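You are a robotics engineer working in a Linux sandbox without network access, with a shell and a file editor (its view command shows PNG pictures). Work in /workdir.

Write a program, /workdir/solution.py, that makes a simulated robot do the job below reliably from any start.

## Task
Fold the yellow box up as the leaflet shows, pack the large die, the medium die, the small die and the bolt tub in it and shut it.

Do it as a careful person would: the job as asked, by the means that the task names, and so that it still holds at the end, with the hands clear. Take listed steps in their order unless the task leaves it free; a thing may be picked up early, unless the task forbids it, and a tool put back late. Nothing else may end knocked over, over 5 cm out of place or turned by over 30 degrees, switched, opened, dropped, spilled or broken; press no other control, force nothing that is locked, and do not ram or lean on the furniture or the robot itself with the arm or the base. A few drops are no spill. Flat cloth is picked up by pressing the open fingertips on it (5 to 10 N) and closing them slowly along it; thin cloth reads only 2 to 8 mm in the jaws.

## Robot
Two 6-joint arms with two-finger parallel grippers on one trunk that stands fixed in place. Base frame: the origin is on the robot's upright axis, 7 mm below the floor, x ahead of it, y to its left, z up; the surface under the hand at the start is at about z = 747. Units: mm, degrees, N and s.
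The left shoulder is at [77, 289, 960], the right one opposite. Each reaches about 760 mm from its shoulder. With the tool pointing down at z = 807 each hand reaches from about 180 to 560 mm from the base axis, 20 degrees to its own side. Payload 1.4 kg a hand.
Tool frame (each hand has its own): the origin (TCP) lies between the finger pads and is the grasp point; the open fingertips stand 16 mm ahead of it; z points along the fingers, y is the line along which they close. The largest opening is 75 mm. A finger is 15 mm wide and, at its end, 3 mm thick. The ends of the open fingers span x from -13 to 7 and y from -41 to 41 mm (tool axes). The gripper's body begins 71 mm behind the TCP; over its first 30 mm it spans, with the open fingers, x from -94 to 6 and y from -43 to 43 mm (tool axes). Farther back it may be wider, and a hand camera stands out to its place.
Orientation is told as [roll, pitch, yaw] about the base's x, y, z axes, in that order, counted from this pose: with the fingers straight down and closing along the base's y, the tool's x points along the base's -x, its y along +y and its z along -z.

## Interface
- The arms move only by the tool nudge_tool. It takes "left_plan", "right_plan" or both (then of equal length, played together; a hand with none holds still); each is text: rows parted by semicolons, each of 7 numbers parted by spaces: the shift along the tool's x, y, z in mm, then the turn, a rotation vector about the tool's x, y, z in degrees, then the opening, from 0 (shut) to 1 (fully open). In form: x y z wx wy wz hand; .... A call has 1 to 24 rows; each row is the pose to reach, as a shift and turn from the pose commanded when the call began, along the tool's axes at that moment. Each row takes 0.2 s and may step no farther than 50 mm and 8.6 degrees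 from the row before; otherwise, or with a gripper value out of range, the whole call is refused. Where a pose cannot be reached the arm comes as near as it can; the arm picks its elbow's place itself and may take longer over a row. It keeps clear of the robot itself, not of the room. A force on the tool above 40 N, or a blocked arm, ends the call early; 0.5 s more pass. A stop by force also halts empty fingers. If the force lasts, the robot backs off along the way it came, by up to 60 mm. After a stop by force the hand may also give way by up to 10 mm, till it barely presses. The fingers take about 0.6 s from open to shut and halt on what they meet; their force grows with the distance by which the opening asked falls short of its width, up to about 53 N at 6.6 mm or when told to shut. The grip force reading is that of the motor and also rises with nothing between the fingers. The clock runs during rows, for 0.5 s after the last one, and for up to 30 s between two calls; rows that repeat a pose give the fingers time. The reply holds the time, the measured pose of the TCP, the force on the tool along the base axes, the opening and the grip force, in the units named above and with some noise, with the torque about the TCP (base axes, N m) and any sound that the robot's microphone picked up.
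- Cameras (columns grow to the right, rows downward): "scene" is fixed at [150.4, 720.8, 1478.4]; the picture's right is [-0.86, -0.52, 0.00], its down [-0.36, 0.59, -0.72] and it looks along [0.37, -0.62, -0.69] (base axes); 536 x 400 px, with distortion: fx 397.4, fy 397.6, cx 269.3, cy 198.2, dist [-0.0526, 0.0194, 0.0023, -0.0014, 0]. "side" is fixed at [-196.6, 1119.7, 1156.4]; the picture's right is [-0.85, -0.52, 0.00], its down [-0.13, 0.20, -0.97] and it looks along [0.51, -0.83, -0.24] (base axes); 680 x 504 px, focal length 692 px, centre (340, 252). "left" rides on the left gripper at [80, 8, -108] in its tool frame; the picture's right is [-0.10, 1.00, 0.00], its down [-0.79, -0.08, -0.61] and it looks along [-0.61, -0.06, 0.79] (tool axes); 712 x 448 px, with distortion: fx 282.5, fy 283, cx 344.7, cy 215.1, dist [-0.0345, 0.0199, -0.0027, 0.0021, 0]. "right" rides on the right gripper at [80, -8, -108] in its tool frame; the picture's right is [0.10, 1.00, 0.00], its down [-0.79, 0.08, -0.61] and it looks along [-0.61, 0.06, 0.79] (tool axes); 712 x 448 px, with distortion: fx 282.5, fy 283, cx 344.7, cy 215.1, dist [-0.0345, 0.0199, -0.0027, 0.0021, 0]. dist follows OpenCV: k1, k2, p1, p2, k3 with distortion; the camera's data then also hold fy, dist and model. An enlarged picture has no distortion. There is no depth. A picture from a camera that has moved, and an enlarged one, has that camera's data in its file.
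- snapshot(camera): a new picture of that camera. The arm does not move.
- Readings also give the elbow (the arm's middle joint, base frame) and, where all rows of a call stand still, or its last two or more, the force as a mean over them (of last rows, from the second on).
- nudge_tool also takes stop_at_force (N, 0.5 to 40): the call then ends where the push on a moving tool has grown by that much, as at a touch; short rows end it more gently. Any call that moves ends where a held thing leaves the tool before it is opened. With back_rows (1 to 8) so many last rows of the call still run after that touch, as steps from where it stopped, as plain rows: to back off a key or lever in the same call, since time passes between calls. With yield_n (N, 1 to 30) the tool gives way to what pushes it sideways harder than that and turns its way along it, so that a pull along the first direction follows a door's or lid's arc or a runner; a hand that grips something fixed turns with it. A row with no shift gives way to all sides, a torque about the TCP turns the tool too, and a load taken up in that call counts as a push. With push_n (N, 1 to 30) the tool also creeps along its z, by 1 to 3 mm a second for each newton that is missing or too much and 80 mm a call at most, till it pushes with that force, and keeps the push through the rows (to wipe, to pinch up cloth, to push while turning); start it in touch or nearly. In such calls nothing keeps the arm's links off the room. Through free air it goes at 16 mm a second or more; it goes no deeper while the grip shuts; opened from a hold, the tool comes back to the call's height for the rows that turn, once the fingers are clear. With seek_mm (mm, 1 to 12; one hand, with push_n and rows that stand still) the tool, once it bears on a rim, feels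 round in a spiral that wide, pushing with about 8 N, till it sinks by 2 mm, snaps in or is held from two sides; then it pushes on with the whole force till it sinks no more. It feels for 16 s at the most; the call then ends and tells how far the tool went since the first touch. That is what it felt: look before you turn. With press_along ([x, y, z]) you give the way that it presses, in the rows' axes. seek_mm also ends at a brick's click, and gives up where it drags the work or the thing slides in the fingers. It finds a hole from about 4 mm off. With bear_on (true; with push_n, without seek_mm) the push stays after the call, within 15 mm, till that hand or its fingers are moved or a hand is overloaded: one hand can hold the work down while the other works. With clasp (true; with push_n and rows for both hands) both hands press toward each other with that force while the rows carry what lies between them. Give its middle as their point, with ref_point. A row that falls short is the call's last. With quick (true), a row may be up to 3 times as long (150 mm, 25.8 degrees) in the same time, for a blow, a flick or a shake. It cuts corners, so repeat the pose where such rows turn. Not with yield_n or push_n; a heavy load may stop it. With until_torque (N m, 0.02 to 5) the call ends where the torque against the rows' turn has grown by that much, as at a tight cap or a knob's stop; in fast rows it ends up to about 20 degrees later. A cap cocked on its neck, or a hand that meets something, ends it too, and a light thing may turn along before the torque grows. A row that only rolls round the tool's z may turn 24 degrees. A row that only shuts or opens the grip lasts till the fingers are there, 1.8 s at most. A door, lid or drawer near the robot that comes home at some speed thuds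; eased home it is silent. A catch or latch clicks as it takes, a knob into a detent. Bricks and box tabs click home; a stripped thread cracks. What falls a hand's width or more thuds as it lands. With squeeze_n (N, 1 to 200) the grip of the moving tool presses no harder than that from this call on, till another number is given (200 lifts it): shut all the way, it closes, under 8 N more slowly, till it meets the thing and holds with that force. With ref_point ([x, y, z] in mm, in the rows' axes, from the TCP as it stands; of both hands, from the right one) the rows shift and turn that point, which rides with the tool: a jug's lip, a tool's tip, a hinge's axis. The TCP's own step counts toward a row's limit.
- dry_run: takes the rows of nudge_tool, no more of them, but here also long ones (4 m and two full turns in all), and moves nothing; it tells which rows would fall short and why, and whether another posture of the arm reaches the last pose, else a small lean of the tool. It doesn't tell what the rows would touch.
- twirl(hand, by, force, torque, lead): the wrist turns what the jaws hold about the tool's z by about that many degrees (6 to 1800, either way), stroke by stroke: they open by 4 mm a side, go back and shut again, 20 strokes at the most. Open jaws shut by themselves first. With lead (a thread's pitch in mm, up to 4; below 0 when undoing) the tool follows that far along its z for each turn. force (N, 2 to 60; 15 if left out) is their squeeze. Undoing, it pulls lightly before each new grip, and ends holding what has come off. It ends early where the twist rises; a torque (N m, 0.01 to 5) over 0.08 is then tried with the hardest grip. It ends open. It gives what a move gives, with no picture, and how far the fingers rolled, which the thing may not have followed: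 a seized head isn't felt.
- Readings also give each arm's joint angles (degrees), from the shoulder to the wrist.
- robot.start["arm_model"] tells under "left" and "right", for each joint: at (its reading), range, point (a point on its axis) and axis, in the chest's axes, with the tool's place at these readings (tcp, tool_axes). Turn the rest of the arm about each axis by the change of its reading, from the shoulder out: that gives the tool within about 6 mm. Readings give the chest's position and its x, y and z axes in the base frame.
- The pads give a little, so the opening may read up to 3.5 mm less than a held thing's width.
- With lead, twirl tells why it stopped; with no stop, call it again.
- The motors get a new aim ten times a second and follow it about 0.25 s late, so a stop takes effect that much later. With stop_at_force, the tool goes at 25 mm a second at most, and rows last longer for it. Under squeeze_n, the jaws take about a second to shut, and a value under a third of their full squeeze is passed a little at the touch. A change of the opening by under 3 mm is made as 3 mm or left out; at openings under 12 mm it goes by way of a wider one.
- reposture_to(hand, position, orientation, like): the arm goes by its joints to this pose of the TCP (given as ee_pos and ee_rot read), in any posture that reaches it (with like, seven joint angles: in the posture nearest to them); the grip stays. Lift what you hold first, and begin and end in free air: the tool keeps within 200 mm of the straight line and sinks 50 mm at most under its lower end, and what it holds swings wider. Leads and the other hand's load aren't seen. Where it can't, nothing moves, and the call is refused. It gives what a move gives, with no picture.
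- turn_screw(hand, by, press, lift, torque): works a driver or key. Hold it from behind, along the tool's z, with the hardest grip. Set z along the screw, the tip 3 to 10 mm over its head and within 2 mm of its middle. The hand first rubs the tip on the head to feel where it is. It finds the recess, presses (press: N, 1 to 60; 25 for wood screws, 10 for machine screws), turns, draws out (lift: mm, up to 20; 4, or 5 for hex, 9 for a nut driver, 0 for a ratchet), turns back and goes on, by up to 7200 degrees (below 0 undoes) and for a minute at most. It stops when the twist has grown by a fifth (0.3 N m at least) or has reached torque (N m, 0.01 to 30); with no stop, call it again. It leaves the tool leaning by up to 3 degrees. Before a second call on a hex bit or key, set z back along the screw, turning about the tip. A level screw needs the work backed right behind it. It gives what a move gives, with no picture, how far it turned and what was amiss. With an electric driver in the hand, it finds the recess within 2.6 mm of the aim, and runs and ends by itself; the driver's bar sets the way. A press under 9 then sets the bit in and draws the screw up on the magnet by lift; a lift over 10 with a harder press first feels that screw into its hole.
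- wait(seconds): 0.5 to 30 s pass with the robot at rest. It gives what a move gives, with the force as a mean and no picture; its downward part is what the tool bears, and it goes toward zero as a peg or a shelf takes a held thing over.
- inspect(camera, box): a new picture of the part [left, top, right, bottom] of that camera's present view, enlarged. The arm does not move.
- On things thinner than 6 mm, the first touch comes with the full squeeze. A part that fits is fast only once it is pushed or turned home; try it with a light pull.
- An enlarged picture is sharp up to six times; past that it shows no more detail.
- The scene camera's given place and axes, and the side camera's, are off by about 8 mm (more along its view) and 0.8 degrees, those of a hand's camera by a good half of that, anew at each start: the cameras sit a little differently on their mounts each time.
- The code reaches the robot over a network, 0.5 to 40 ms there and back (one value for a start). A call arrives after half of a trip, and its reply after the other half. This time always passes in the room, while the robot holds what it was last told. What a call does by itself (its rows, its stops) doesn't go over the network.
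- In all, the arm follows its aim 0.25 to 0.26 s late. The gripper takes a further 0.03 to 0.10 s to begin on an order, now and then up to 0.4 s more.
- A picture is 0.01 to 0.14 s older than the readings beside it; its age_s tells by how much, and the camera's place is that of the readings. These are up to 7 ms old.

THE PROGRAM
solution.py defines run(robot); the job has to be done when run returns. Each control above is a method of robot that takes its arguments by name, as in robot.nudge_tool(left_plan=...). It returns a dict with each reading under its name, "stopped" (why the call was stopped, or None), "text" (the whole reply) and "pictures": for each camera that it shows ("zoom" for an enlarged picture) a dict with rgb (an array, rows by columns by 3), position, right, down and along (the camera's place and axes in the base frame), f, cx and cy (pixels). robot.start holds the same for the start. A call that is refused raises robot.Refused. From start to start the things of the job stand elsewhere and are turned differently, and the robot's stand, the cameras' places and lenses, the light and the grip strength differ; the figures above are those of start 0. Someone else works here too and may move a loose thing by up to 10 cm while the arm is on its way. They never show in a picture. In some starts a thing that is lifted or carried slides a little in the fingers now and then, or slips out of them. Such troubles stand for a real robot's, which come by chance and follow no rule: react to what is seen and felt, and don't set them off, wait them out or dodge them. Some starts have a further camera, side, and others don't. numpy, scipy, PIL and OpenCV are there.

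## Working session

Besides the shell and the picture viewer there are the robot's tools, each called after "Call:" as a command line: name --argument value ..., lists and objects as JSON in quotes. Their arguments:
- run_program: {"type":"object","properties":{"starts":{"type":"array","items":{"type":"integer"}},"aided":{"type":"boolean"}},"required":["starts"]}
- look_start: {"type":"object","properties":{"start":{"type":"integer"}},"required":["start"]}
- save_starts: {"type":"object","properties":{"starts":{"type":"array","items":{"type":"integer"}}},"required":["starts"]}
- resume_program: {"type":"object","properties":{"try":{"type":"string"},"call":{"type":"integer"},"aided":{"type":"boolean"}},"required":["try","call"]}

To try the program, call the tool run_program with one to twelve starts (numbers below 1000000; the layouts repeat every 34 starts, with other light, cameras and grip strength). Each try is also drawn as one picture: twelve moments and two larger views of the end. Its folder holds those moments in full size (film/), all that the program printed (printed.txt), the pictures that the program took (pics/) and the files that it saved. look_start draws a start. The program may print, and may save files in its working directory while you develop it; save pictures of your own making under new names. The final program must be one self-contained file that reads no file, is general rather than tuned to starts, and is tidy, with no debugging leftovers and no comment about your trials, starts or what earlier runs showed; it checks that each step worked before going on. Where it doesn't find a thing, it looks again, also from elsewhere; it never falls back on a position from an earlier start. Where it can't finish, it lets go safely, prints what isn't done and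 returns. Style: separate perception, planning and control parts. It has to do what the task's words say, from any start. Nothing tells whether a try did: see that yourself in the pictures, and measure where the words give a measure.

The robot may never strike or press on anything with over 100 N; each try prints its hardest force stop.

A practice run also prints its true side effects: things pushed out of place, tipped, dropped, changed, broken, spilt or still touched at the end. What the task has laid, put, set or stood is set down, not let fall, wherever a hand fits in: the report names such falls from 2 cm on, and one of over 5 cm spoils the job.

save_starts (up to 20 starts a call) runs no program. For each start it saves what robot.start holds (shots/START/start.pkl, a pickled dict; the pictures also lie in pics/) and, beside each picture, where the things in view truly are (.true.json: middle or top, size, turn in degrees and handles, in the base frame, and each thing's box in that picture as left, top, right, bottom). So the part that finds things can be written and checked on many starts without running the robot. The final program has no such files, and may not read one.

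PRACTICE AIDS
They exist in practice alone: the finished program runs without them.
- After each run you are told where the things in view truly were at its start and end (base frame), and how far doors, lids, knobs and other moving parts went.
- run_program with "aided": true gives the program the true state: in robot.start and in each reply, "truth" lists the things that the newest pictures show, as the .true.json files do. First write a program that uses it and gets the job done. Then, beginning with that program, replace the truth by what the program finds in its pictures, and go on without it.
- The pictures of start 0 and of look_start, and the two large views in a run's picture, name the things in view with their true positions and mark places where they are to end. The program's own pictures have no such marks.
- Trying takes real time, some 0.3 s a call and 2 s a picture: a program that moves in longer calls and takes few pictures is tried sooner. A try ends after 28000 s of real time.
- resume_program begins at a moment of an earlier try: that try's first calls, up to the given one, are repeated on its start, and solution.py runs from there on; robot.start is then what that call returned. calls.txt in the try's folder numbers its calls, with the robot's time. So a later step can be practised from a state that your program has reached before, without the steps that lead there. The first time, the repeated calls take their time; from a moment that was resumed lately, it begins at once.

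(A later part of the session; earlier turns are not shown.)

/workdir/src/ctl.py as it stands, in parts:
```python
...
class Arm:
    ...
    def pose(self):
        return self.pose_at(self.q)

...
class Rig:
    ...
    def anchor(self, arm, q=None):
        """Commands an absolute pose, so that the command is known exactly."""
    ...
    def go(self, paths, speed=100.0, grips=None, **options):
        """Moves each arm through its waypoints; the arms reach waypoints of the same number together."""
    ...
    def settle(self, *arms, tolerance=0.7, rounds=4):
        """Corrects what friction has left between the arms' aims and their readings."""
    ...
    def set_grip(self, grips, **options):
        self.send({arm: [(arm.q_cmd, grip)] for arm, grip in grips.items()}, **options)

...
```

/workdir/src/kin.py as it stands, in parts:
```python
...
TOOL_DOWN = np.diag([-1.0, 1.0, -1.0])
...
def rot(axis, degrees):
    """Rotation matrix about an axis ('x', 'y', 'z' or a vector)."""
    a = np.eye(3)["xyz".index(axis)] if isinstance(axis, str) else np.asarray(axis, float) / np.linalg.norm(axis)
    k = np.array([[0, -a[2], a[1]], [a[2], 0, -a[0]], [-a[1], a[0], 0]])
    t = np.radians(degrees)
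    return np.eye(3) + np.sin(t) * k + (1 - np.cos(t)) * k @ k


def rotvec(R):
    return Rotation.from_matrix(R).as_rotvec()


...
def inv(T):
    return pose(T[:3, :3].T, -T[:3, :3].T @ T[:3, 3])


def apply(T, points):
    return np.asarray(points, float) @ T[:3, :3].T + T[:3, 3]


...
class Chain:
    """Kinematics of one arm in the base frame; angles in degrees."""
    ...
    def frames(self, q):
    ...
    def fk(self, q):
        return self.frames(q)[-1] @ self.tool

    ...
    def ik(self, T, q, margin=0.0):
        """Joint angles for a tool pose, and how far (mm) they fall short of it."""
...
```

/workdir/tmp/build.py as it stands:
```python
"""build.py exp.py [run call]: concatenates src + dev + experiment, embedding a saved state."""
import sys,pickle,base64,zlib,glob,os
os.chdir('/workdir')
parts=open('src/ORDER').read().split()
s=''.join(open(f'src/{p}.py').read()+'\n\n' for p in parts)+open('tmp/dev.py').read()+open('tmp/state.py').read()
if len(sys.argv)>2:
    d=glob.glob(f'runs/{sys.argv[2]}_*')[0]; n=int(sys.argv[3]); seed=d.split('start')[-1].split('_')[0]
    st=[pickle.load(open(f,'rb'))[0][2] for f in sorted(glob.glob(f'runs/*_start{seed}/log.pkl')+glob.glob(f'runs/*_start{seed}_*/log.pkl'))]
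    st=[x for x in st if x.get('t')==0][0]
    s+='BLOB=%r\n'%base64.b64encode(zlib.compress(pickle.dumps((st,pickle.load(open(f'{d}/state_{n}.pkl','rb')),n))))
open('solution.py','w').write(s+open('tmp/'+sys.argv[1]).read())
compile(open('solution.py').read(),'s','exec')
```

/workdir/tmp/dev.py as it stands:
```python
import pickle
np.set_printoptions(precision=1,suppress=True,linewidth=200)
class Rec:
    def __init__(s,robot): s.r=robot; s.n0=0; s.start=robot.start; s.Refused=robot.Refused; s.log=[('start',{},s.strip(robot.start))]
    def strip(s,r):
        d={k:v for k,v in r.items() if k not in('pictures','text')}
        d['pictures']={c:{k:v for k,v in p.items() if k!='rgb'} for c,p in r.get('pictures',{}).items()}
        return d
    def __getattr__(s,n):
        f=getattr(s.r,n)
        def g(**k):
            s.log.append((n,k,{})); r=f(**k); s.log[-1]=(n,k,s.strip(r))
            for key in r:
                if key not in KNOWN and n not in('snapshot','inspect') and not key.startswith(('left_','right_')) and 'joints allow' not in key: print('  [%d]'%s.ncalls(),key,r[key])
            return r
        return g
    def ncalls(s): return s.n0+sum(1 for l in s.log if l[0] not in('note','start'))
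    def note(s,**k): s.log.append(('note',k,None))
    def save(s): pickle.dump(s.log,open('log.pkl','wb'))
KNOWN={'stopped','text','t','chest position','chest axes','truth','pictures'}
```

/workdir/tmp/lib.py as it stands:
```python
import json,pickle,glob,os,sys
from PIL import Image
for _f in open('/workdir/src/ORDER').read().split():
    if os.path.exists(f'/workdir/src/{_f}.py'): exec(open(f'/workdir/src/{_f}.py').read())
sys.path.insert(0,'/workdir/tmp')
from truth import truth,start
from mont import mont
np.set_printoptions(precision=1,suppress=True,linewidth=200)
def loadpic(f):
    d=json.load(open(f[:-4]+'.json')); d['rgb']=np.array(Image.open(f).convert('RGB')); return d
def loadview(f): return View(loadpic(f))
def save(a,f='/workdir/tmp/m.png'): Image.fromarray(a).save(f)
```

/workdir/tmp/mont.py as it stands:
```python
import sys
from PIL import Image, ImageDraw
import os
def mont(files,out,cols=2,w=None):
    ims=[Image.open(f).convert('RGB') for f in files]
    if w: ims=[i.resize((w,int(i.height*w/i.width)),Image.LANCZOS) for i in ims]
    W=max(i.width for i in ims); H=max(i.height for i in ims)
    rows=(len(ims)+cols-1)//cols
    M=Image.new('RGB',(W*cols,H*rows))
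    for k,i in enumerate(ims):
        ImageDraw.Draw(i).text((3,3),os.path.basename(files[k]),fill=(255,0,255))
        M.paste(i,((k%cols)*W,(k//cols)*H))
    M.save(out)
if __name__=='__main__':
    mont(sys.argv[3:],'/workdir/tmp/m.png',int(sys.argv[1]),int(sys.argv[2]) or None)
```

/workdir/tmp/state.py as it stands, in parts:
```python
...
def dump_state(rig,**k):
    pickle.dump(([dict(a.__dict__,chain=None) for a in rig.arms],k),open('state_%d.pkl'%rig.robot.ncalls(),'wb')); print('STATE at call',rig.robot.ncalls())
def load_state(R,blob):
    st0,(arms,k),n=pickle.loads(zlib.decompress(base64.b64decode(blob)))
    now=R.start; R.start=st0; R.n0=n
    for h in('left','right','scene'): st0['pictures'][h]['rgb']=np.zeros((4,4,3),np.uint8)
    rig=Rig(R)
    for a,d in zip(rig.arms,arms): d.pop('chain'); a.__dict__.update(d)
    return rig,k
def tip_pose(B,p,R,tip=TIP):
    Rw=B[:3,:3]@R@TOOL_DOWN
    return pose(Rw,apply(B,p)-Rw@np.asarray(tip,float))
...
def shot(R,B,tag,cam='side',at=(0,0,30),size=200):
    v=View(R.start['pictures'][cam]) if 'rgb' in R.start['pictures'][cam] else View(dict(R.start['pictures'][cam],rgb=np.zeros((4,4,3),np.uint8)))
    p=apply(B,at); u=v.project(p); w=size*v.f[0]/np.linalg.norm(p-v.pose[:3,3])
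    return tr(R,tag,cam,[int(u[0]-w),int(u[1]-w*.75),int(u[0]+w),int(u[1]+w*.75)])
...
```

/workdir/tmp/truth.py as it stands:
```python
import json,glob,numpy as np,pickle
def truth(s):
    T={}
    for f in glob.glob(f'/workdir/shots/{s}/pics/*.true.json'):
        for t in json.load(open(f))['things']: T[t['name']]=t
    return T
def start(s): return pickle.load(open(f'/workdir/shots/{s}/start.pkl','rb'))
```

Call:
run_program --starts '[10]' --aided true

```text
start 10: the program ran to its end; ended at 41 s after 31 calls; force stops 0; side effects: none; picture: runs/022_start10/film.png
truly, at the start (base frame, mm): yellow box middle [433.0, 79.0, 733.0], turned 8.0 degrees; large die middle [606.0, -165.0, 748.0], turned -45.0 degrees; yellow box inside top [433.0, 81.0, 734.0], turned 8.0 degrees; medium die middle [403.0, -212.0, 746.0], turned 47.0 degrees; small die middle [490.0, -215.0, 745.0], turned 85.0 degrees; bolt tub middle [366.0, -135.0, 747.0], turned 47.0 degrees; yellow box left side middle [324.0, 64.0, 733.0], turned to 0.0 degrees (shut 90.0, open 0.0); yellow box left front ear middle [337.0, -32.0, 733.0], turned to -0.0 degrees (shut 90.0, open 0.0); yellow box left back ear middle [311.0, 159.0, 733.0], turned to 0.0 degrees (shut 90.0, open 0.0); yellow box front wall middle [446.0, -15.0, 733.0], turned to -0.0 degrees (shut 90.0, open 0.0); yellow box wall top middle [450.0, -43.0, 733.0], turned to -0.0 degrees (shut 90.0, open 0.0); yellow box back wall middle [420.0, 174.0, 733.0], turned to -0.0 degrees (shut 90.0, open 0.0); yellow box inner wall middle [454.0, -69.0, 733.0], turned to 0.0 degrees (shut 90.0, open 0.0); yellow box left lid wing middle [309.0, 253.0, 733.0], turned to 0.0 degrees (shut 90.0, open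 0.0); yellow box lid middle [408.0, 264.0, 733.0], turned to -0.0 degrees (shut 90.0, open 0.0); yellow box right side middle [543.0, 94.0, 733.0], turned to 0.0 degrees (shut 90.0, open 0.0)
truly, at the end (base frame, mm): yellow box middle [433.0, 79.0, 733.0], turned 8.0 degrees; large die middle [606.0, -165.0, 748.0], turned -45.0 degrees; yellow box inside top [433.0, 81.0, 734.0], turned 8.0 degrees; medium die middle [403.0, -212.0, 746.0], turned 47.0 degrees; small die middle [490.0, -215.0, 745.0], turned 85.0 degrees; bolt tub middle [366.0, -135.0, 747.0], turned 47.0 degrees; yellow box lid middle [408.0, 264.0, 733.0], turned to -0.0 degrees (shut 90.0, open 0.0); yellow box lid flap middle [396.0, 349.0, 733.0], turned to 0.0 degrees (shut 90.0, open 0.0); yellow box inner wall middle [454.0, -69.0, 733.0], turned to 0.0 degrees (shut 90.0, open 0.0); yellow box left lid wing middle [309.0, 253.0, 733.0], turned to 0.0 degrees (shut 90.0, open 0.0); yellow box wall top middle [450.0, -43.0, 733.0], turned to -0.0 degrees (shut 90.0, open 0.0); yellow box front wall middle [446.0, -15.0, 733.0], turned to -0.0 degrees (shut 90.0, open 0.0); yellow box back wall middle [420.0, 174.0, 733.0], turned to -0.0 degrees (shut 90.0, open 0.0); yellow box right lid wing middle [507.0, 281.0, 733.0], turned to 0.0 degrees (shut 90.0, open 0.0); yellow box left front ear middle [337.0, -32.0, 733.0], turned to -0.0 degrees (shut 90.0, open 0.0); yellow box left back ear middle [311.0, 159.0, 733.0], turned to 0.0 degrees (shut 90.0, open 0.0)
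truly, parts that move: yellow box left side turns from 90 (shut) to 0 (open) degrees: 0 at the start, 0 to 0 on the way, 0 at the end; yellow box left front ear turns from 90 (shut) to 0 (open) degrees: -0 at the start, -0 to -0 on the way, -0 at the end; yellow box left back ear turns from 90 (shut) to 0 (open) degrees: 0 at the start, 0 to 0 on the way, 0 at the end; yellow box front wall turns from 90 (shut) to 0 (open) degrees: -0 at the start, -0 to -0 on the way, -0 at the end; yellow box wall top turns from 90 (shut) to 0 (open) degrees: -0 at the start, -0 to -0 on the way, -0 at the end; yellow box back wall turns from 90 (shut) to 0 (open) degrees: -0 at the start, -0 to -0 on the way, -0 at the end; yellow box inner wall turns from 90 (shut) to 0 (open) degrees: 0 at the start, 0 to 0 on the way, 0 at the end; yellow box left lid wing turns from 90 (shut) to 0 (open) degrees: 0 at the start, 0 to 0 on the way, 0 at the end
left mount [-4.7 -3.1  4.4] [-0.1 -0.8  0.   0.8]
right mount [-3.3  2.3 -4.6] [ 0.1 -1.6 -0.1  1.7]
12 [2.2 1.4 1.9 1.  0.6 0.7]
[425.   74.2 731.1] 7.243124546260275 [ 0.5 -0.5  0.9  0.5 -0.2 -1.4] [-0.4  0.5  0.3  4.   2.7  2.3]
 #31 [433.0, 79.0, 733.0] 8.0 0 {}
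STATE at call 31
```

```bash
cd /workdir; cat > tmp/e4.py <<'E'
def run(robot):
    R=Rec(robot)
    try:
        rig,k=load_state(R,BLOB); B=k['B']; M=k['M']; L,Rr=rig.arms
        def P(x,z,roll,op): return tip_pose(B,(x,40,z),rot('y',roll)@rot('z',-90),(0,op/2,16))
        def Q(x,z,tilt): return tip_pose(B,(x,40,z),rot('y',-tilt)@rot('z',-90))
        def wh(tag,pic=True): 
            T=inv(B)@L.pose; print(tag,'in',apply(T,(0,L.opening/2,16)),'out',apply(T,(0,-L.opening/2,16)),L.opening,rig.reply['left_finger_force'],rig.reply['left_wrist_force'],end=' ')
            shot(R,B,'',at=(-70,0,20),size=100)
        H=lambda z: tip_pose(B,(55,-50,z),rot('x',25)@rot('y',-15)@rot('z',60))
        rig.go({L:P(-66,70,-2,75),Rr:H(70)},160,grips={L:1,Rr:0})
        rig.go({L:P(-66,12,-2,75),Rr:H(12)},80); rig.settle(L)
        rig.go({L:P(-66,-20,-2,75),Rr:H(-15)},40)
        R.nudge_tool(left_plan='0 0 0 0 0 0 1',squeeze_n=12)
        rig.set_grip({L:0}); wh('sq')
        T=inv(B)@L.pose; x=apply(T,(0,L.opening/2,16))[0]
        rig.go({L:[P(x+2,-28,r,L.opening) for r in (0,12)]},40); wh('roll')
        rig.set_grip({L:1}); rig.go({L:P(-70,15,0,75)},80); wh('up')
        dump_state(rig,B=B,M=M)
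        # wedge with open outer finger
        W=lambda x,z,t=25: tip_pose(B,(x,40,z),rot('y',-t)@rot('z',-90),(0,-37.5,16))
        rig.go({L:W(-142,6)},60); rig.go({L:W(-142,0)},40); wh('w')
        for phi in (5,25,45,65): rig.go({L:W(-86.5-38*np.cos(np.radians(phi)),38*np.sin(np.radians(phi)))},40); wh('phi %d'%phi)
        rig.go({L:W(-89,36)},40); wh('90')
        dump_state(rig,B=B,M=M)
        rig.go({L:W(-135,10)},40); wh('back')
        dump_state(rig,B=B,M=M)
    finally: R.save()
E
python3 tmp/build.py e4.py 022 31
```

```text
(no output)
```

Call:
resume_program --try "022_start10" --call 31 --aided true

```text
start 10: the program crashed; ended at 48 s after 3 calls; force stops 0; side effects: none; picture: runs/023_start10/film.png
truly, at the start (base frame, mm): yellow box middle [433.0, 79.0, 733.0], turned 8.0 degrees; large die middle [606.0, -165.0, 748.0], turned -45.0 degrees; yellow box inside top [433.0, 81.0, 734.0], turned 8.0 degrees; medium die middle [403.0, -212.0, 746.0], turned 47.0 degrees; small die middle [490.0, -215.0, 745.0], turned 85.0 degrees; bolt tub middle [366.0, -135.0, 747.0], turned 47.0 degrees; yellow box left side middle [324.0, 64.0, 733.0], turned to 0.0 degrees (shut 90.0, open 0.0); yellow box left front ear middle [337.0, -32.0, 733.0], turned to -0.0 degrees (shut 90.0, open 0.0); yellow box left back ear middle [311.0, 159.0, 733.0], turned to 0.0 degrees (shut 90.0, open 0.0); yellow box front wall middle [446.0, -15.0, 733.0], turned to -0.0 degrees (shut 90.0, open 0.0); yellow box wall top middle [450.0, -43.0, 733.0], turned to -0.0 degrees (shut 90.0, open 0.0); yellow box back wall middle [420.0, 174.0, 733.0], turned to -0.0 degrees (shut 90.0, open 0.0); yellow box inner wall middle [454.0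, -69.0, 733.0], turned to 0.0 degrees (shut 90.0, open 0.0); yellow box left lid wing middle [309.0, 253.0, 733.0], turned to 0.0 degrees (shut 90.0, open 0.0); yellow box lid middle [408.0, 264.0, 733.0], turned to -0.0 degrees (shut 90.0, open 0.0); yellow box right side middle [543.0, 94.0, 733.0], turned to 0.0 degrees (shut 90.0, open 0.0)
truly, at the end (base frame, mm): yellow box middle [433.0, 79.0, 733.0], turned 8.0 degrees; large die middle [606.0, -165.0, 748.0], turned -45.0 degrees; yellow box inside top [433.0, 81.0, 734.0], turned 8.0 degrees; medium die middle [403.0, -212.0, 746.0], turned 47.0 degrees; small die middle [490.0, -215.0, 745.0], turned 85.0 degrees; bolt tub middle [366.0, -135.0, 747.0], turned 47.0 degrees; yellow box left side middle [324.0, 64.0, 733.0], turned to 0.0 degrees (shut 90.0, open 0.0); yellow box left back ear middle [311.0, 159.0, 733.0], turned to 0.0 degrees (shut 90.0, open 0.0); yellow box front wall middle [446.0, -15.0, 733.0], turned to -0.0 degrees (shut 90.0, open 0.0); yellow box right front ear middle [556.0, -2.0, 733.0], turned to -0.0 degrees (shut 90.0, open 0.0); yellow box right side middle [543.0, 94.0, 733.0], turned to 0.0 degrees (shut 90.0, open 0.0); yellow box wall top middle [450.0, -43.0, 733.0], turned to -0.0 degrees (shut 90.0, open 0.0); yellow box inner wall middle [454.0, -69.0, 733.0], turned to 0.0 degrees (shut 90.0, open 0.0); yellow box back wall middle [420.0, 174.0, 733.0], turned to -0.0 degrees (shut 90.0, open 0.0); yellow box left front ear middle [337.0, -32.0, 733.0], turned to -0.0 degrees (shut 90.0, open 0.0); yellow box left lid wing middle [309.0, 253.0, 733.0], turned to 0.0 degrees (shut 90.0, open 0.0)
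truly, parts that move: yellow box left side turns from 90 (shut) to 0 (open) degrees: 0 at the start, 0 to 0 on the way, 0 at the end; yellow box left front ear turns from 90 (shut) to 0 (open) degrees: -0 at the start, -0 to -0 on the way, -0 at the end; yellow box left back ear turns from 90 (shut) to 0 (open) degrees: 0 at the start, 0 to 0 on the way, 0 at the end; yellow box front wall turns from 90 (shut) to 0 (open) degrees: -0 at the start, -0 to -0 on the way, -0 at the end; yellow box wall top turns from 90 (shut) to 0 (open) degrees: -0 at the start, -0 to -0 on the way, -0 at the end; yellow box back wall turns from 90 (shut) to 0 (open) degrees: -0 at the start, -0 to -0 on the way, -0 at the end; yellow box inner wall turns from 90 (shut) to 0 (open) degrees: 0 at the start, 0 to 0 on the way, 0 at the end; yellow box left lid wing turns from 90 (shut) to 0 (open) degrees: 0 at the start, 0 to 0 on the way, 0 at the end
  [34] left hand out of reach, approached as far as the arm can row 1 (row 1: the arm would meet the other arm; short by 17.0 mm and 3.0 degrees)
Traceback (most recent call last):
  File "solution.py", line 608, in run
    rig.go({L:P(-66,12,-2,75),Rr:H(12)},80); rig.settle(L)
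                                             ~~~~~~~~~~^^^
  File "solution.py", line 482, in settle
    self.send(rows)
    ~~~~~~~~~^^^^^^
  File "solution.py", line 432, in send
    raise Unreachable(str(reply["stopped"]) + str(short))
<run_path>.Unreachable: None['left hand out of reach, approached as far as the arm can: row 1 (row 1: the arm would meet the other arm; short by 17.0 mm and 3.0 degrees)']
```

```bash
cd /workdir; cat > tmp/e7.py <<'E'
def run(robot):
    R=Rec(robot)
    rig,k=load_state(R,BLOB); L,Rr=rig.arms
    rng=np.random.default_rng(1)
    def rand_R(a,p):
        base=a.chain.points[0]; az=np.degrees(np.arctan2(p[1]-base[1],p[0]-base[0]))
        return rot('z',az)@rot('y',-rng.uniform(-15,55))@rot('x',rng.uniform(-35,35))@rot('z',rng.uniform(-112,112))@TOOL_DOWN
    def rows(a,Ts,g):
        O=inv(a.chain.fk(a.q_cmd))
        return ';'.join(' '.join('%.2f'%v for v in [*(O@T)[:3,3],*np.degrees(rotvec((O@T)[:3,:3])),g]) for T in Ts)
    out=[]
    while len(out)<700:
        c=np.array([rng.uniform(330,520),rng.uniform(-30,190),rng.uniform(735,800)])
        th=np.radians(rng.uniform(0,180)); d=np.array([np.cos(th),np.sin(th),rng.uniform(-.15,.15)])
        Rl,Rr_=rand_R(L,c+60*d),rand_R(Rr,c-60*d)
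        ds=np.r_[170,np.linspace(150,18,23)]
        P={L:[pose(Rl,c+s*d) for s in ds],Rr:[pose(Rr_,c-s*d) for s in ds]}
        Q={}; ok=True
        for a in rig.arms:
            q=a.q_cmd; Q[a]=[]
            for T in P[a]:
                q,m=a.chain.ik(T,q,1); Q[a].append(q)
                if m>0.5: ok=False; break
            if not ok: break
        if not ok: continue
        g=rng.choice([0.,1.],2)
        try: r=robot.dry_run(left_plan=rows(L,P[L],g[0]),right_plan=rows(Rr,P[Rr],g[1]))
        except robot.Refused as e: print(e); continue
        if len(out)<3: print(r['text'][:900])
        out.append((np.array(Q[L]),np.array(Q[Rr]),g,r['text']))
    pickle.dump(out,open('dry.pkl','wb'))
E
python3 tmp/build.py e7.py 022 31
```

```text
(no output)
```

Call:
resume_program --try "022_start10" --call 31

```text
start 10: the program ran to its end; ended at 96 s after 700 calls; force stops 0; side effects: none; picture: runs/024_start10/film.png
truly, at the start (base frame, mm): yellow box middle [433.0, 79.0, 733.0], turned 8.0 degrees; large die middle [606.0, -165.0, 748.0], turned -45.0 degrees; yellow box inside top [433.0, 81.0, 734.0], turned 8.0 degrees; medium die middle [403.0, -212.0, 746.0], turned 47.0 degrees; small die middle [490.0, -215.0, 745.0], turned 85.0 degrees; bolt tub middle [366.0, -135.0, 747.0], turned 47.0 degrees; yellow box left side middle [324.0, 64.0, 733.0], turned to 0.0 degrees (shut 90.0, open 0.0); yellow box left front ear middle [337.0, -32.0, 733.0], turned to -0.0 degrees (shut 90.0, open 0.0); yellow box left back ear middle [311.0, 159.0, 733.0], turned to 0.0 degrees (shut 90.0, open 0.0); yellow box front wall middle [446.0, -15.0, 733.0], turned to -0.0 degrees (shut 90.0, open 0.0); yellow box wall top middle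 [450.0, -43.0, 733.0], turned to -0.0 degrees (shut 90.0, open 0.0); yellow box back wall middle [420.0, 174.0, 733.0], turned to -0.0 degrees (shut 90.0, open 0.0); yellow box inner wall middle [454.0, -69.0, 733.0], turned to 0.0 degrees (shut 90.0, open 0.0); yellow box left lid wing middle [309.0, 253.0, 733.0], turned to 0.0 degrees (shut 90.0, open 0.0); yellow box lid middle [408.0, 264.0, 733.0], turned to -0.0 degrees (shut 90.0, open 0.0); yellow box right side middle [543.0, 94.0, 733.0], turned to 0.0 degrees (shut 90.0, open 0.0)
truly, at the end (base frame, mm): yellow box middle [433.0, 79.0, 733.0], turned 8.0 degrees; large die middle [606.0, -165.0, 748.0], turned -45.0 degrees; yellow box inside top [433.0, 81.0, 734.0], turned 8.0 degrees; medium die middle [403.0, -212.0, 746.0], turned 47.0 degrees; small die middle [490.0, -215.0, 745.0], turned 85.0 degrees; bolt tub middle [366.0, -135.0, 747.0], turned 47.0 degrees; yellow box lid middle [408.0, 264.0, 733.0], turned to -0.0 degrees (shut 90.0, open 0.0); yellow box lid flap middle [396.0, 349.0, 733.0], turned to 0.0 degrees (shut 90.0, open 0.0); yellow box inner wall middle [454.0, -69.0, 733.0], turned to 0.0 degrees (shut 90.0, open 0.0); yellow box left lid wing middle [309.0, 253.0, 733.0], turned to 0.0 degrees (shut 90.0, open 0.0); yellow box wall top middle [450.0, -43.0, 733.0], turned to -0.0 degrees (shut 90.0, open 0.0); yellow box front wall middle [446.0, -15.0, 733.0], turned to -0.0 degrees (shut 90.0, open 0.0); yellow box back wall middle [420.0, 174.0, 733.0], turned to -0.0 degrees (shut 90.0, open 0.0); yellow box right lid wing middle [507.0, 281.0, 733.0], turned to 0.0 degrees (shut 90.0, open 0.0); yellow box left front ear middle [337.0, -32.0, 733.0], turned to -0.0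 degrees (shut 90.0, open 0.0); yellow box left back ear middle [311.0, 159.0, 733.0], turned to 0.0 degrees (shut 90.0, open 0.0)
truly, parts that move: yellow box left side turns from 90 (shut) to 0 (open) degrees: 0 at the start, 0 to 0 on the way, 0 at the end; yellow box left front ear turns from 90 (shut) to 0 (open) degrees: -0 at the start, -0 to -0 on the way, -0 at the end; yellow box left back ear turns from 90 (shut) to 0 (open) degrees: 0 at the start, 0 to 0 on the way, 0 at the end; yellow box front wall turns from 90 (shut) to 0 (open) degrees: -0 at the start, -0 to -0 on the way, -0 at the end; yellow box wall top turns from 90 (shut) to 0 (open) degrees: -0 at the start, -0 to -0 on the way, -0 at the end; yellow box back wall turns from 90 (shut) to 0 (open) degrees: -0 at the start, -0 to -0 on the way, -0 at the end; yellow box inner wall turns from 90 (shut) to 0 (open) degrees: 0 at the start, 0 to 0 on the way, 0 at the end; yellow box left lid wing turns from 90 (shut) to 0 (open) degrees: 0 at the start, 0 to 0 on the way, 0 at the end
left hand would fall short: row 16 (row 16: the arm would meet the other arm; short by 3.0 mm and 0.0 degrees; no clear posture reaches the last pose from here; it does with the tool turned by [-11.0, -10.0, 2.0] degrees about the base axes)
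every row is in reach
left hand would fall short: row 19 (row 19: the arm would meet the other arm; short by 3.0 mm and 0.0 degrees; another posture of the arm reaches the last pose)
```

```bash
cd /workdir/tmp; python3 -c "
import pickle,re,collections
D=pickle.load(open('../runs/024_start10/dry.pkl','rb'))
c=collections.Counter(re.sub(r'[-\d.]+','N',d[3])[:150] for d in D)
for k,v in c.most_common(14): print(v,repr(k))
print([d[3] for d in D[3:9]])
"
```

```text
384 'every row is in reach'
88 'left hand would fall short: row N (row N: the arm would meet the other arm; short by N mm and N degrees; another posture of the arm reaches the last p'
29 'left hand would fall short: row N (row N: the arm would meet the other arm; short by N mm and N degrees; no clear posture reaches the last pose from h'
16 "left hand would fall short: row N, N, N, N, N, N, N, N, N, N, N, N, N, N, N, N, N, N, N, N, N, N, N, N (row N: the arm would meet the robot's body; sh"
15 "right hand would fall short: row N, N, N, N, N, N, N, N, N, N, N, N, N, N, N, N, N, N, N, N, N, N, N, N (row N: the arm would meet the robot's body; s"
15 'right hand would fall short: row N (row N: the arm would meet the other arm; short by N mm and N degrees; another posture of the arm reaches the last '
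13 "right hand would fall short: row N (row N: the arm would meet the robot's body; short by N mm and N degrees; another posture of the arm reaches the la"
10 "left hand would fall short: row N (row N: the arm would meet the robot's body; short by N mm and N degrees; another posture of the arm reaches the las"
9 "right hand would fall short: row N, N, N (row N: the arm would meet the robot's body; short by N mm and N degrees; another posture of the arm reaches "
8 "left hand would fall short: row N, N (row N: the arm would meet the robot's body; short by N mm and N degrees; another posture of the arm reaches the "
6 "right hand would fall short: row N, N (row N: the arm would meet the robot's body; short by N mm and N degrees; another posture of the arm reaches the"
6 "right hand would fall short: row N, N, N, N (row N: the arm would meet the robot's body; short by N mm and N degrees; another posture of the arm reach"
6 "right hand would fall short: row N, N, N, N, N, N, N, N, N (row N: the arm would meet the robot's body; short by N mm and N degrees; another posture o"
6 "right hand would fall short: row N, N, N, N, N, N, N, N, N, N, N, N (row N: the arm would meet the robot's body; short by N mm and N degrees; another "
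["right hand would fall short: row 1, 2 (row 1: the arm would meet the robot's body; short by 28.0 mm and 5.0 degrees; another posture of the arm reaches the last pose)", 'every row is in reach', 'every row is in reach', "right hand would fall short: row 1, 2, 3, 4, 5 (row 1: the arm would meet the robot's body; short by 23.0 mm and 10.0 degrees; another posture of the arm reaches the last pose)", 'every row is in reach', "right hand would fall short: row 1, 2, 3, 4, 5, 6, 7, 8, 9, 10 (row 1: the arm would meet the robot's body; short by 59.0 mm and 27.0 degrees; another posture of the arm reaches the last pose)"]
```

```bash
cd /workdir/tmp; cat > a10.py <<'E'
from lib import *
import re
D=pickle.load(open('../runs/024_start10/dry.pkl','rb'))
st=start(10); ch={h:Chain(st,h) for h in('left','right')}
def balls(h,q,g):
    c=ch[h]; F=c.frames(q); T=F[-1]@c.tool; P=[apply(F[i],c.points[i]) for i in range(6)]
    out=[];lab=[]
    def add(n,ps,r):
        for p in ps: out.append([*p,r]); lab.append(n)
    w=37.5*g
    add('fing',apply(T,[(x,s*(w+t),z) for s in(-1,1) for x,t,z in((0,2,12),(-2,3,-5),(-14,3,-5),(-2,6,-25),(-35,6,-25),(-2,10,-45),(-40,10,-45),(-80,10,-50))]),7)
    add('body',apply(T,[(x,y,-72) for x in(-83,-58,-32,-6) for y in(-28,0,28)]),13)
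    add('cyl',apply(T,[(-43,0,z) for z in(-100,-125,-150,-175)]),29)
    add('cam',apply(T,[(80,8 if h=='left' else -8,-120)]),17)
    add('strut',apply(T,[(x,0,-125) for x in(0,25,50)]),8)
    add('j5',[P[4]],30); add('j45',[(P[4]+P[3])/2],28); add('j4',[P[3]],33)
    add('fore',[P[3]+(P[2]-P[3])*s for s in np.linspace(.12,1,8)],30)
    return np.array(out),lab
def dist(ql,qr,g):
    A,la=balls('left',ql,g[0]);Bb,lb=balls('right',qr,g[1])
    d=np.linalg.norm(A[:,None,:3]-Bb[None,:,:3],axis=2)-A[:,None,3]-Bb[None,:,3]; i,j=np.unravel_index(d.argmin(),d.shape)
    return d[i,j],la[i],lb[j]
if __name__=='__main__':
  free=[];hit=[]
  for QL,QR,g,t in D:
    if t.startswith('every'): free.append(dist(QL[-1],QR[-1],g))
    elif 'other arm' in t and 'body' not in t:
        k=int(re.search(r'row (\d+): the arm would meet the other',t).group(1))-1; hit.append((k,t[:5],*dist(QL[k],QR[k],g)))
  print(np.percentile([f[0] for f in free],[0,5,25,50,75,95])); print(np.percentile([f[2] for f in hit],[0,5,25,50,75,95,100]))
  for h in hit[:25]: print(h)
  import collections; print(collections.Counter((f[1],f[2]) for f in free if f[0]<0).most_common(10))
E
python3 a10.py
```

```text
[-61.4 -44.2 -24.9 -14.   -5.6   9.5]
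[-26.6 -19.6 -11.1   2.   23.1  41.5  46. ]
(15, 'left ', np.float64(3.329969080117408), 'body', 'body')
(18, 'left ', np.float64(-3.8036867473247753), 'cyl', 'fing')
(13, 'left ', np.float64(31.709956044080627), 'cyl', 'body')
(11, 'left ', np.float64(7.3641296592318355), 'body', 'body')
(21, 'left ', np.float64(-15.84178591353625), 'body', 'body')
(10, 'left ', np.float64(27.477336129522413), 'j5', 'j5')
(18, 'left ', np.float64(-9.934354732779894), 'cam', 'cyl')
(17, 'left ', np.float64(15.385435697318776), 'body', 'body')
(22, 'left ', np.float64(-11.76711958573151), 'cyl', 'body')
(18, 'left ', np.float64(-2.626205874398373), 'cam', 'cyl')
(12, 'left ', np.float64(12.948296286178703), 'fing', 'body')
(17, 'left ', np.float64(3.8815749942330804), 'body', 'body')
(19, 'left ', np.float64(25.02449042751593), 'body', 'fing')
(4, 'left ', np.float64(46.02437739698614), 'body', 'j5')
(16, 'right', np.float64(19.092213912774028), 'fore', 'j4')
(21, 'left ', np.float64(-9.534432571438465), 'cam', 'cyl')
(15, 'left ', np.float64(10.11912694020868), 'j5', 'body')
(12, 'left ', np.float64(9.841819735102767), 'cyl', 'body')
(18, 'left ', np.float64(-23.602106159907805), 'body', 'cam')
(1, 'left ', np.float64(13.840054593440783), 'j5', 'fore')
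(3, 'left ', np.float64(34.75968883929076), 'j5', 'cyl')
(20, 'left ', np.float64(-14.437184919508434), 'strut', 'body')
(10, 'left ', np.float64(7.023381055028516), 'fing', 'cyl')
(12, 'right', np.float64(15.114516835105725), 'body', 'j5')
(12, 'left ', np.float64(14.716598619920319), 'fing', 'cam')
[(('fing', 'fing'), 56), (('body', 'body'), 52), (('cyl', 'body'), 40), (('body', 'cyl'), 26), (('body', 'fing'), 16), (('cyl', 'cyl'), 14), (('j5', 'cyl'), 13), (('fing', 'body'), 13), (('cyl', 'j5'), 12), (('j5', 'j5'), 12)]
```

```bash
cd /workdir/tmp; cat > a11.py <<'E'
from a10 import *
arms,k=pickle.load(open('../runs/022_start10/state_31.pkl','rb')); q0=[a['q'] for a in arms]
H=[];F=[]
for QL,QR,g,t in D:
    if t.startswith('every'): F.append((min(dist(q,q0[1],(g[0],1))[0] for q in QL[::3]),min(dist(q0[0],q,(1,g[1]))[0] for q in QR[::3])))
    elif 'other arm' in t and 'body' not in t:
        k=int(re.search(r'row (\d+): the arm would meet the other',t).group(1))-1
        H.append((k,t[:5],dist(QL[k],q0[1],(g[0],1)) if t[0]=='l' else dist(q0[0],QR[k],(1,g[1])),t[-100:]))
print(np.percentile(F,[0,5,25,50],axis=0)); print(np.percentile([h[2][0] for h in H],[0,5,25,50,75,95,100]))
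for h in H[:10]: print(h)
E
python3 a11.py
```

```text
[[-32.   25.1]
 [  7.4  58.4]
 [ 65.8 115.3]
 [105.9 160.7]]
[-15.5  20.7  67.6 112.1 168.6 236.1 290.4]
(15, 'left ', (np.float64(69.89117368899215), 'j5', 'fing'), 'ast pose from here; it does with the tool turned by [-11.0, -10.0, 2.0] degrees about the base axes)')
(18, 'left ', (np.float64(195.24370872930373), 'j5', 'fing'), 'et the other arm; short by 3.0 mm and 0.0 degrees; another posture of the arm reaches the last pose)')
(13, 'left ', (np.float64(91.34748975128073), 'j5', 'fing'), ' last pose from here; it does with the tool turned by [-14.0, 5.0, 1.0] degrees about the base axes)')
(11, 'left ', (np.float64(63.7994129615352), 'j5', 'fing'), ' last pose from here; it does with the tool turned by [-14.0, 5.0, 2.0] degrees about the base axes)')
(21, 'left ', (np.float64(109.81442495457088), 'body', 'fing'), 'et the other arm; short by 6.0 mm and 0.0 degrees; another posture of the arm reaches the last pose)')
(10, 'left ', (np.float64(69.42460164658519), 'j5', 'fing'), ' last pose from here; it does with the tool turned by [-13.0, 6.0, 2.0] degrees about the base axes)')
(18, 'left ', (np.float64(42.21490243450039), 'j5', 'fing'), 'ast pose from here; it does with the tool turned by [-11.0, -9.0, -5.0] degrees about the base axes)')
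(17, 'left ', (np.float64(81.29954169856093), 'body', 'fing'), 'et the other arm; short by 6.0 mm and 0.0 degrees; another posture of the arm reaches the last pose)')
(22, 'left ', (np.float64(218.7741615518747), 'body', 'fing'), 'et the other arm; short by 5.0 mm and 0.0 degrees; another posture of the arm reaches the last pose)')
(18, 'left ', (np.float64(106.51046377328055), 'cam', 'fing'), 'et the other arm; short by 4.0 mm and 0.0 degrees; another posture of the arm reaches the last pose)')
```

```bash
cd /workdir/tmp; cat > a11.py <<'E'
from a10 import *
names=['fing','body','cyl','cam','strut','j5','j45','j4','fore']
def mat(ql,qr,g):
    A,la=balls('left',ql,g[0]);Bb,lb=balls('right',qr,g[1]); la=np.array(la)
    d=np.linalg.norm(A[:,None,:3]-Bb[None,:,:3],axis=2)-A[:,None,3]-Bb[None,:,3]
    return np.array([[d[la==a][:,la==b].min() for b in names] for a in names])
F=[];H=[]
for QL,QR,g,t in D:
    if t.startswith('every'): F.append(np.min([mat(QL[k],QR[k],g) for k in(14,18,21,23)],0))
    elif 'other arm' in t and 'body' not in t:
        k=int(re.search(r'row (\d+): the arm would meet the other',t).group(1))-1; H.append(mat(QL[k],QR[k],g))
F=np.array(F);H=np.array(H); np.set_printoptions(precision=0)
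print(names);print(np.percentile(F,1,axis=0)); print(np.percentile(H,3,axis=0))
E
python3 a11.py
```

```text
['fing', 'body', 'cyl', 'cam', 'strut', 'j5', 'j45', 'j4', 'fore']
[[-12. -17. -23.  -7.   3.  19.  43.  70.  90.]
 [-17. -24. -34. -19. -14.   1.  25.  57.  86.]
 [-22. -37. -49. -21. -28. -47. -37.  -9.  11.]
 [ -8. -14. -22. -17.  -9. -10.  14.  39.  59.]
 [ -5. -13. -25.  -9.  -6.  -7.  21.  53.  76.]
 [  8. -15. -48.  -3. -11. -40. -33.  -8.  12.]
 [ 42.  16. -37.  19.  20. -36. -36. -28.  -8.]
 [ 55.  31. -20.  51.  46. -19. -35. -45. -35.]
 [ 82.  60.   3.  71.  71.  -2. -19. -42. -40.]]
[[ -6.  -8.  -1.  25.  21.  38.  63.  86. 112.]
 [-10. -14.  -3.  14.  15.  22.  52.  68.  93.]
 [ -9.  -9.  21. -10.  10.  27.  50.  66.  79.]
 [ 19.   5. -10.  40.   7.  14.  38.  51.  80.]
 [ 13.  -1.   2.  22.  27.  21.  45.  74.  97.]
 [ 36.  12.  30.  19.  32.  23.  38.  45.  45.]
 [ 56.  39.  53.  49.  67.  36.  45.  50.  58.]
 [ 80.  59.  58.  78.  82.  38.  49.  45.  62.]
 [103.  84.  68. 108. 110.  40.  48.  51.  71.]]
```

```bash
cd /workdir; cat > tmp/e7.py <<'E'
def run(robot):
    R=Rec(robot)
    rig,k=load_state(R,BLOB); L,Rr=rig.arms
    rng=np.random.default_rng(1)
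    def rand_R(a,p):
        base=a.chain.points[0]; az=np.degrees(np.arctan2(p[1]-base[1],p[0]-base[0]))
        return rot('z',az)@rot('y',-rng.uniform(-15,40))@rot('x',rng.uniform(-30,30))@rot('z',rng.uniform(-112,112))@TOOL_DOWN
    def rows(a,Ts,g):
        O=inv(a.chain.fk(a.q_cmd))
        return ';'.join(' '.join('%.2f'%v for v in [*(O@T)[:3,3],*np.degrees(rotvec((O@T)[:3,:3])),g]) for T in Ts)
    out=[]
    for A,Bm,sg in((L,Rr,1),(Rr,L,-1)):
        rig.go({A:pose(TOOL_DOWN,(300,sg*400,900))},200)
        for n in range(16):
            while True:
                c=np.array([rng.uniform(350,480),rng.uniform(0,150),rng.uniform(810,840)]); T=pose(rand_R(Bm,c),c)
                try: rig.go({Bm:T},200,grips={Bm:float(n%2)}); break
                except Unreachable as e:
                    if 'misses' not in str(e): rig.anchor(Bm)
            m=0
            for tries in range(400):
                th=np.radians(rng.uniform(-10,190)); d=np.array([np.cos(th),sg*np.sin(th),rng.uniform(-.2,.2)]); Rt=rand_R(A,c+100*d)
                P=[pose(Rt,c+s*d) for s in np.r_[330,np.linspace(290,26,23)]]
                q=A.q_cmd; Q=[]
                for T in P:
                    q,ms=A.chain.ik(T,q,1); Q.append(q)
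                    if ms>0.5: break
                else:
                    g=float(rng.choice([0,1]))
                    r=robot.dry_run(**{A.hand+'_plan':rows(A,P,g)})
                    out.append((A.hand,np.array(Q),g,Bm.q.copy(),Bm.q_cmd.copy(),Bm.grip,r['text'])); m+=1
                    if m==18: break
    pickle.dump(out,open('dry.pkl','wb'))
E
python3 tmp/build.py e7.py 022 31
```

```text
(no output)
```

Call:
resume_program --try "022_start10" --call 31

```text
start 10: the program ran to its end; ended at 214 s after 617 calls; force stops 0; side effects: none; picture: runs/025_start10/film.png
truly, at the start (base frame, mm): yellow box middle [433.0, 79.0, 733.0], turned 8.0 degrees; large die middle [606.0, -165.0, 748.0], turned -45.0 degrees; yellow box inside top [433.0, 81.0, 734.0], turned 8.0 degrees; medium die middle [403.0, -212.0, 746.0], turned 47.0 degrees; small die middle [490.0, -215.0, 745.0], turned 85.0 degrees; bolt tub middle [366.0, -135.0, 747.0], turned 47.0 degrees; yellow box left side middle [324.0, 64.0, 733.0], turned to 0.0 degrees (shut 90.0, open 0.0); yellow box left front ear middle [337.0, -32.0, 733.0], turned to -0.0 degrees (shut 90.0, open 0.0); yellow box left back ear middle [311.0, 159.0, 733.0], turned to 0.0 degrees (shut 90.0, open 0.0); yellow box front wall middle [446.0, -15.0, 733.0], turned to -0.0 degrees (shut 90.0, open 0.0); yellow box wall top middle [450.0, -43.0, 733.0], turned to -0.0 degrees (shut 90.0, open 0.0); yellow box back wall middle [420.0, 174.0, 733.0], turned to -0.0 degrees (shut 90.0, open 0.0); yellow box inner wall middle [454.0, -69.0, 733.0], turned to 0.0 degrees (shut 90.0, open 0.0); yellow box left lid wing middle [309.0, 253.0, 733.0], turned to 0.0 degrees (shut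 90.0, open 0.0); yellow box lid middle [408.0, 264.0, 733.0], turned to -0.0 degrees (shut 90.0, open 0.0); yellow box right side middle [543.0, 94.0, 733.0], turned to 0.0 degrees (shut 90.0, open 0.0)
truly, at the end (base frame, mm): yellow box middle [433.0, 79.0, 733.0], turned 8.0 degrees; large die middle [606.0, -165.0, 748.0], turned -45.0 degrees; yellow box inside top [433.0, 81.0, 734.0], turned 8.0 degrees; medium die middle [403.0, -212.0, 746.0], turned 47.0 degrees; small die middle [490.0, -215.0, 745.0], turned 85.0 degrees; bolt tub middle [366.0, -135.0, 747.0], turned 47.0 degrees; yellow box front wall middle [446.0, -15.0, 733.0], turned to -0.0 degrees (shut 90.0, open 0.0); yellow box wall top middle [450.0, -43.0, 733.0], turned to -0.0 degrees (shut 90.0, open 0.0); yellow box right side middle [543.0, 94.0, 733.0], turned to 0.0 degrees (shut 90.0, open 0.0); yellow box back wall middle [420.0, 174.0, 733.0], turned to -0.0 degrees (shut 90.0, open 0.0); yellow box left side middle [324.0, 64.0, 733.0], turned to 0.0 degrees (shut 90.0, open 0.0); yellow box right front ear middle [556.0, -2.0, 733.0], turned to -0.0 degrees (shut 90.0, open 0.0); yellow box inner wall middle [454.0, -69.0, 733.0], turned to 0.0 degrees (shut 90.0, open 0.0); yellow box left front ear middle [337.0, -32.0, 733.0], turned to -0.0 degrees (shut 90.0, open 0.0); yellow box right back ear middle [530.0, 189.0, 733.0], turned to 0.0 degrees (shut 90.0, open 0.0); yellow box left back ear middle [311.0, 159.0, 733.0], turned to 0.0 degrees (shut 90.0, open 0.0)
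truly, parts that move: yellow box left side turns from 90 (shut) to 0 (open) degrees: 0 at the start, 0 to 0 on the way, 0 at the end; yellow box left front ear turns from 90 (shut) to 0 (open) degrees: -0 at the start, -0 to -0 on the way, -0 at the end; yellow box left back ear turns from 90 (shut) to 0 (open) degrees: 0 at the start, 0 to 0 on the way, 0 at the end; yellow box front wall turns from 90 (shut) to 0 (open) degrees: -0 at the start, -0 to -0 on the way, -0 at the end; yellow box wall top turns from 90 (shut) to 0 (open) degrees: -0 at the start, -0 to -0 on the way, -0 at the end; yellow box back wall turns from 90 (shut) to 0 (open) degrees: -0 at the start, -0 to -0 on the way, -0 at the end; yellow box inner wall turns from 90 (shut) to 0 (open) degrees: 0 at the start, 0 to 0 on the way, 0 at the end; yellow box left lid wing turns from 90 (shut) to 0 (open) degrees: 0 at the start, 0 to 0 on the way, 0 at the end
```

```bash
cd /workdir/tmp; cat > a11.py <<'E'
from a10 import *
import collections
D=pickle.load(open(sorted(glob.glob('../runs/*/dry.pkl'))[-1],'rb'))
c=collections.Counter(re.sub(r'(N, )+','N.. ',re.sub(r'[-\d.]+','N',d[-1]))[:90] for d in D)
for k,v in c.most_common(8): print(v,repr(k))
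F=[];H=[]
for h,Q,g,qo,qc,go,t in D:
    f=lambda q: dist(q,qo,(1,go)) if h=='left' else dist(qo,q,(go,1))
    if t.startswith('every'): F.append(f(Q[-1]))
    elif 'other arm' in t and 'body' not in t:
        k=int(re.search(r'row (\d+): the arm would meet the other',t).group(1))-1; H.append((k,h,*f(Q[k]),re.search(r'short: row ([\d, ]*)',t).group(1)[-12:],re.search(r'short by ([\d.]*)',t).group(1)))
print(len(F),np.percentile([f[0] for f in F],[0,5,25,50,75,95])); print(len(H),np.percentile([f[2] for f in H],[0,5,25,50,75,95,100]))
for h in H[::14]: print(h)
E
python3 a11.py
```

```text
137 "left hand would fall short: row N.. N (row N: the arm would meet the robot's body; short b"
137 "right hand would fall short: row N.. N (row N: the arm would meet the robot's body; short "
122 'left hand would fall short: row N.. N (row N: the arm would meet the other arm; short by N'
105 'right hand would fall short: row N.. N (row N: the arm would meet the other arm; short by '
59 'every row is in reach'
9 'right hand would fall short: row N (row N: the arm would meet the other arm; short by N mm'
6 'left hand would fall short: row N (row N: the arm would meet the other arm; short by N mm '
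1 "left hand would fall short: row N (row N: the arm would meet the robot's body; short by N "
59 [-26.1 -22.2 -13.9  -9.7  -5.8  -2.9]
242 [-34.4 -26.3 -14.4  -6.7   5.6  32.1  47.8]
(15, 'left', np.float64(7.599464184964482), 'cyl', 'fing', ' 22, 23, 24 ', '12.0')
(18, 'left', np.float64(5.054386473761866), 'cyl', 'cam', ' 22, 23, 24 ', '4.0')
(22, 'left', np.float64(-9.91791876687202), 'body', 'body', '23, 24 ', '9.0')
(16, 'left', np.float64(2.794675460935828), 'cyl', 'cam', ' 22, 23, 24 ', '8.0')
(15, 'left', np.float64(-7.126001139515051), 'cyl', 'fing', ' 22, 23, 24 ', '13.0')
(16, 'left', np.float64(-0.8009769749713787), 'fing', 'fing', ' 22, 23, 24 ', '11.0')
(6, 'left', np.float64(18.140002911606217), 'body', 'body', ' 22, 23, 24 ', '7.0')
(16, 'left', np.float64(2.1564134415128677), 'cyl', 'fing', ' 22, 23, 24 ', '12.0')
(17, 'left', np.float64(7.237818041152231), 'cyl', 'body', ' 22, 23, 24 ', '6.0')
(17, 'left', np.float64(-9.131876416990316), 'body', 'fing', ' 22, 23, 24 ', '7.0')
(9, 'right', np.float64(18.04793480501022), 'body', 'fing', ' 22, 23, 24 ', '10.0')
(17, 'right', np.float64(11.80449275710593), 'fing', 'body', ' 22, 23, 24 ', '8.0')
(23, 'right', np.float64(-16.639731468489924), 'body', 'body', '24 ', '9.0')
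(18, 'right', np.float64(-27.44983033656769), 'cam', 'cyl', ' 22, 23, 24 ', '6.0')
(6, 'right', np.float64(38.31401233269918), 'j5', 'j5', ' 22, 23, 24 ', '13.0')
(21, 'right', np.float64(-5.847082375602483), 'body', 'fing', '22, 23, 24 ', '7.0')
(17, 'right', np.float64(-20.842942801784343), 'cam', 'body', ' 22, 23, 24 ', '16.0')
(10, 'right', np.float64(-9.12247282892709), 'body', 'fing', ' 22, 23, 24 ', '6.0')
```

```bash
cd /workdir/tmp; cat > a11.py <<'E'
from a10 import *
import collections
from scipy.optimize import least_squares
D=pickle.load(open(sorted(glob.glob('../runs/*/dry.pkl'))[-1],'rb'))
H=[];F=[]
for h,Q,g,qo,qc,go,t in D:
    o='right' if h=='left' else 'left'
    if t.startswith('every'): F.append((h,Q[-1],o,qo,go))
    elif 'other arm' in t and 'body' not in t:
        k=int(re.search(r'row (\d+): the arm would meet the other',t).group(1))-1; s=float(re.search(r'short by ([\d.]*)',t).group(1))
        if k>1 and s<18: H.append((h,Q[k]+(Q[k-1]-Q[k])*s/12,o,qo,go))
def pd(h,q,o,qo,go):
    A,la=balls(h,q,1);Bb,lb=balls(o,qo,go); la=np.array(la)
    d=np.linalg.norm(A[:,None,:3]-Bb[None,:,:3],axis=2)-A[:,None,3]-Bb[None,:,3]
    return np.array([[d[la==a][:,la==b].min() for b in names] for a in names])
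names=['fing','body','cyl','cam','strut','j5','j45','j4','fore']
MH=np.array([pd(*x) for x in H]);MF=np.array([pd(*x) for x in F])
np.set_printoptions(precision=0)
print(names); print(np.percentile(np.concatenate([MH,MF]),1,axis=0))
def res(x):
    m=x[:,None]+x[None,:]
    return np.r_[(MH-m).min((1,2)),np.minimum(0,(MF-m).min((1,2))+4),x*.02]
r=least_squares(res,np.zeros(9),loss='soft_l1',f_scale=4); print(r.x,np.percentile(res(r.x)[:len(H)],[1,5,25,50,75,95,99]))
E
python3 a11.py
```

```text
['fing', 'body', 'cyl', 'cam', 'strut', 'j5', 'j45', 'j4', 'fore']
[[-10. -13. -21.  22.  17.  34.  67.  93. 112.]
 [-14. -20. -20.  -5.  -5.  24.  52.  82.  99.]
 [-13. -22.   9. -11.  -0.  26.  46.  61.  78.]
 [ -2. -10.  -9. -10.  -6.  16.  37.  63.  81.]
 [  7.  -8.  -2.   6.  -0.  18.  52.  81. 101.]
 [ 28.   9.  29.  15.  27.  26.  37.  46.  49.]
 [ 53.  31.  59.  42.  56.  33.  50.  53.  58.]
 [ 73.  56.  66.  69.  81.  43.  51.  50.  65.]
 [ 98.  77.  76.  86.  96.  44.  48.  52.  46.]]
[ -2.  -8. -26.  -4. -17.  18.  -0.  31. -44.] [-23.  -9.  -4.   0.   4.  13.  29.]
```

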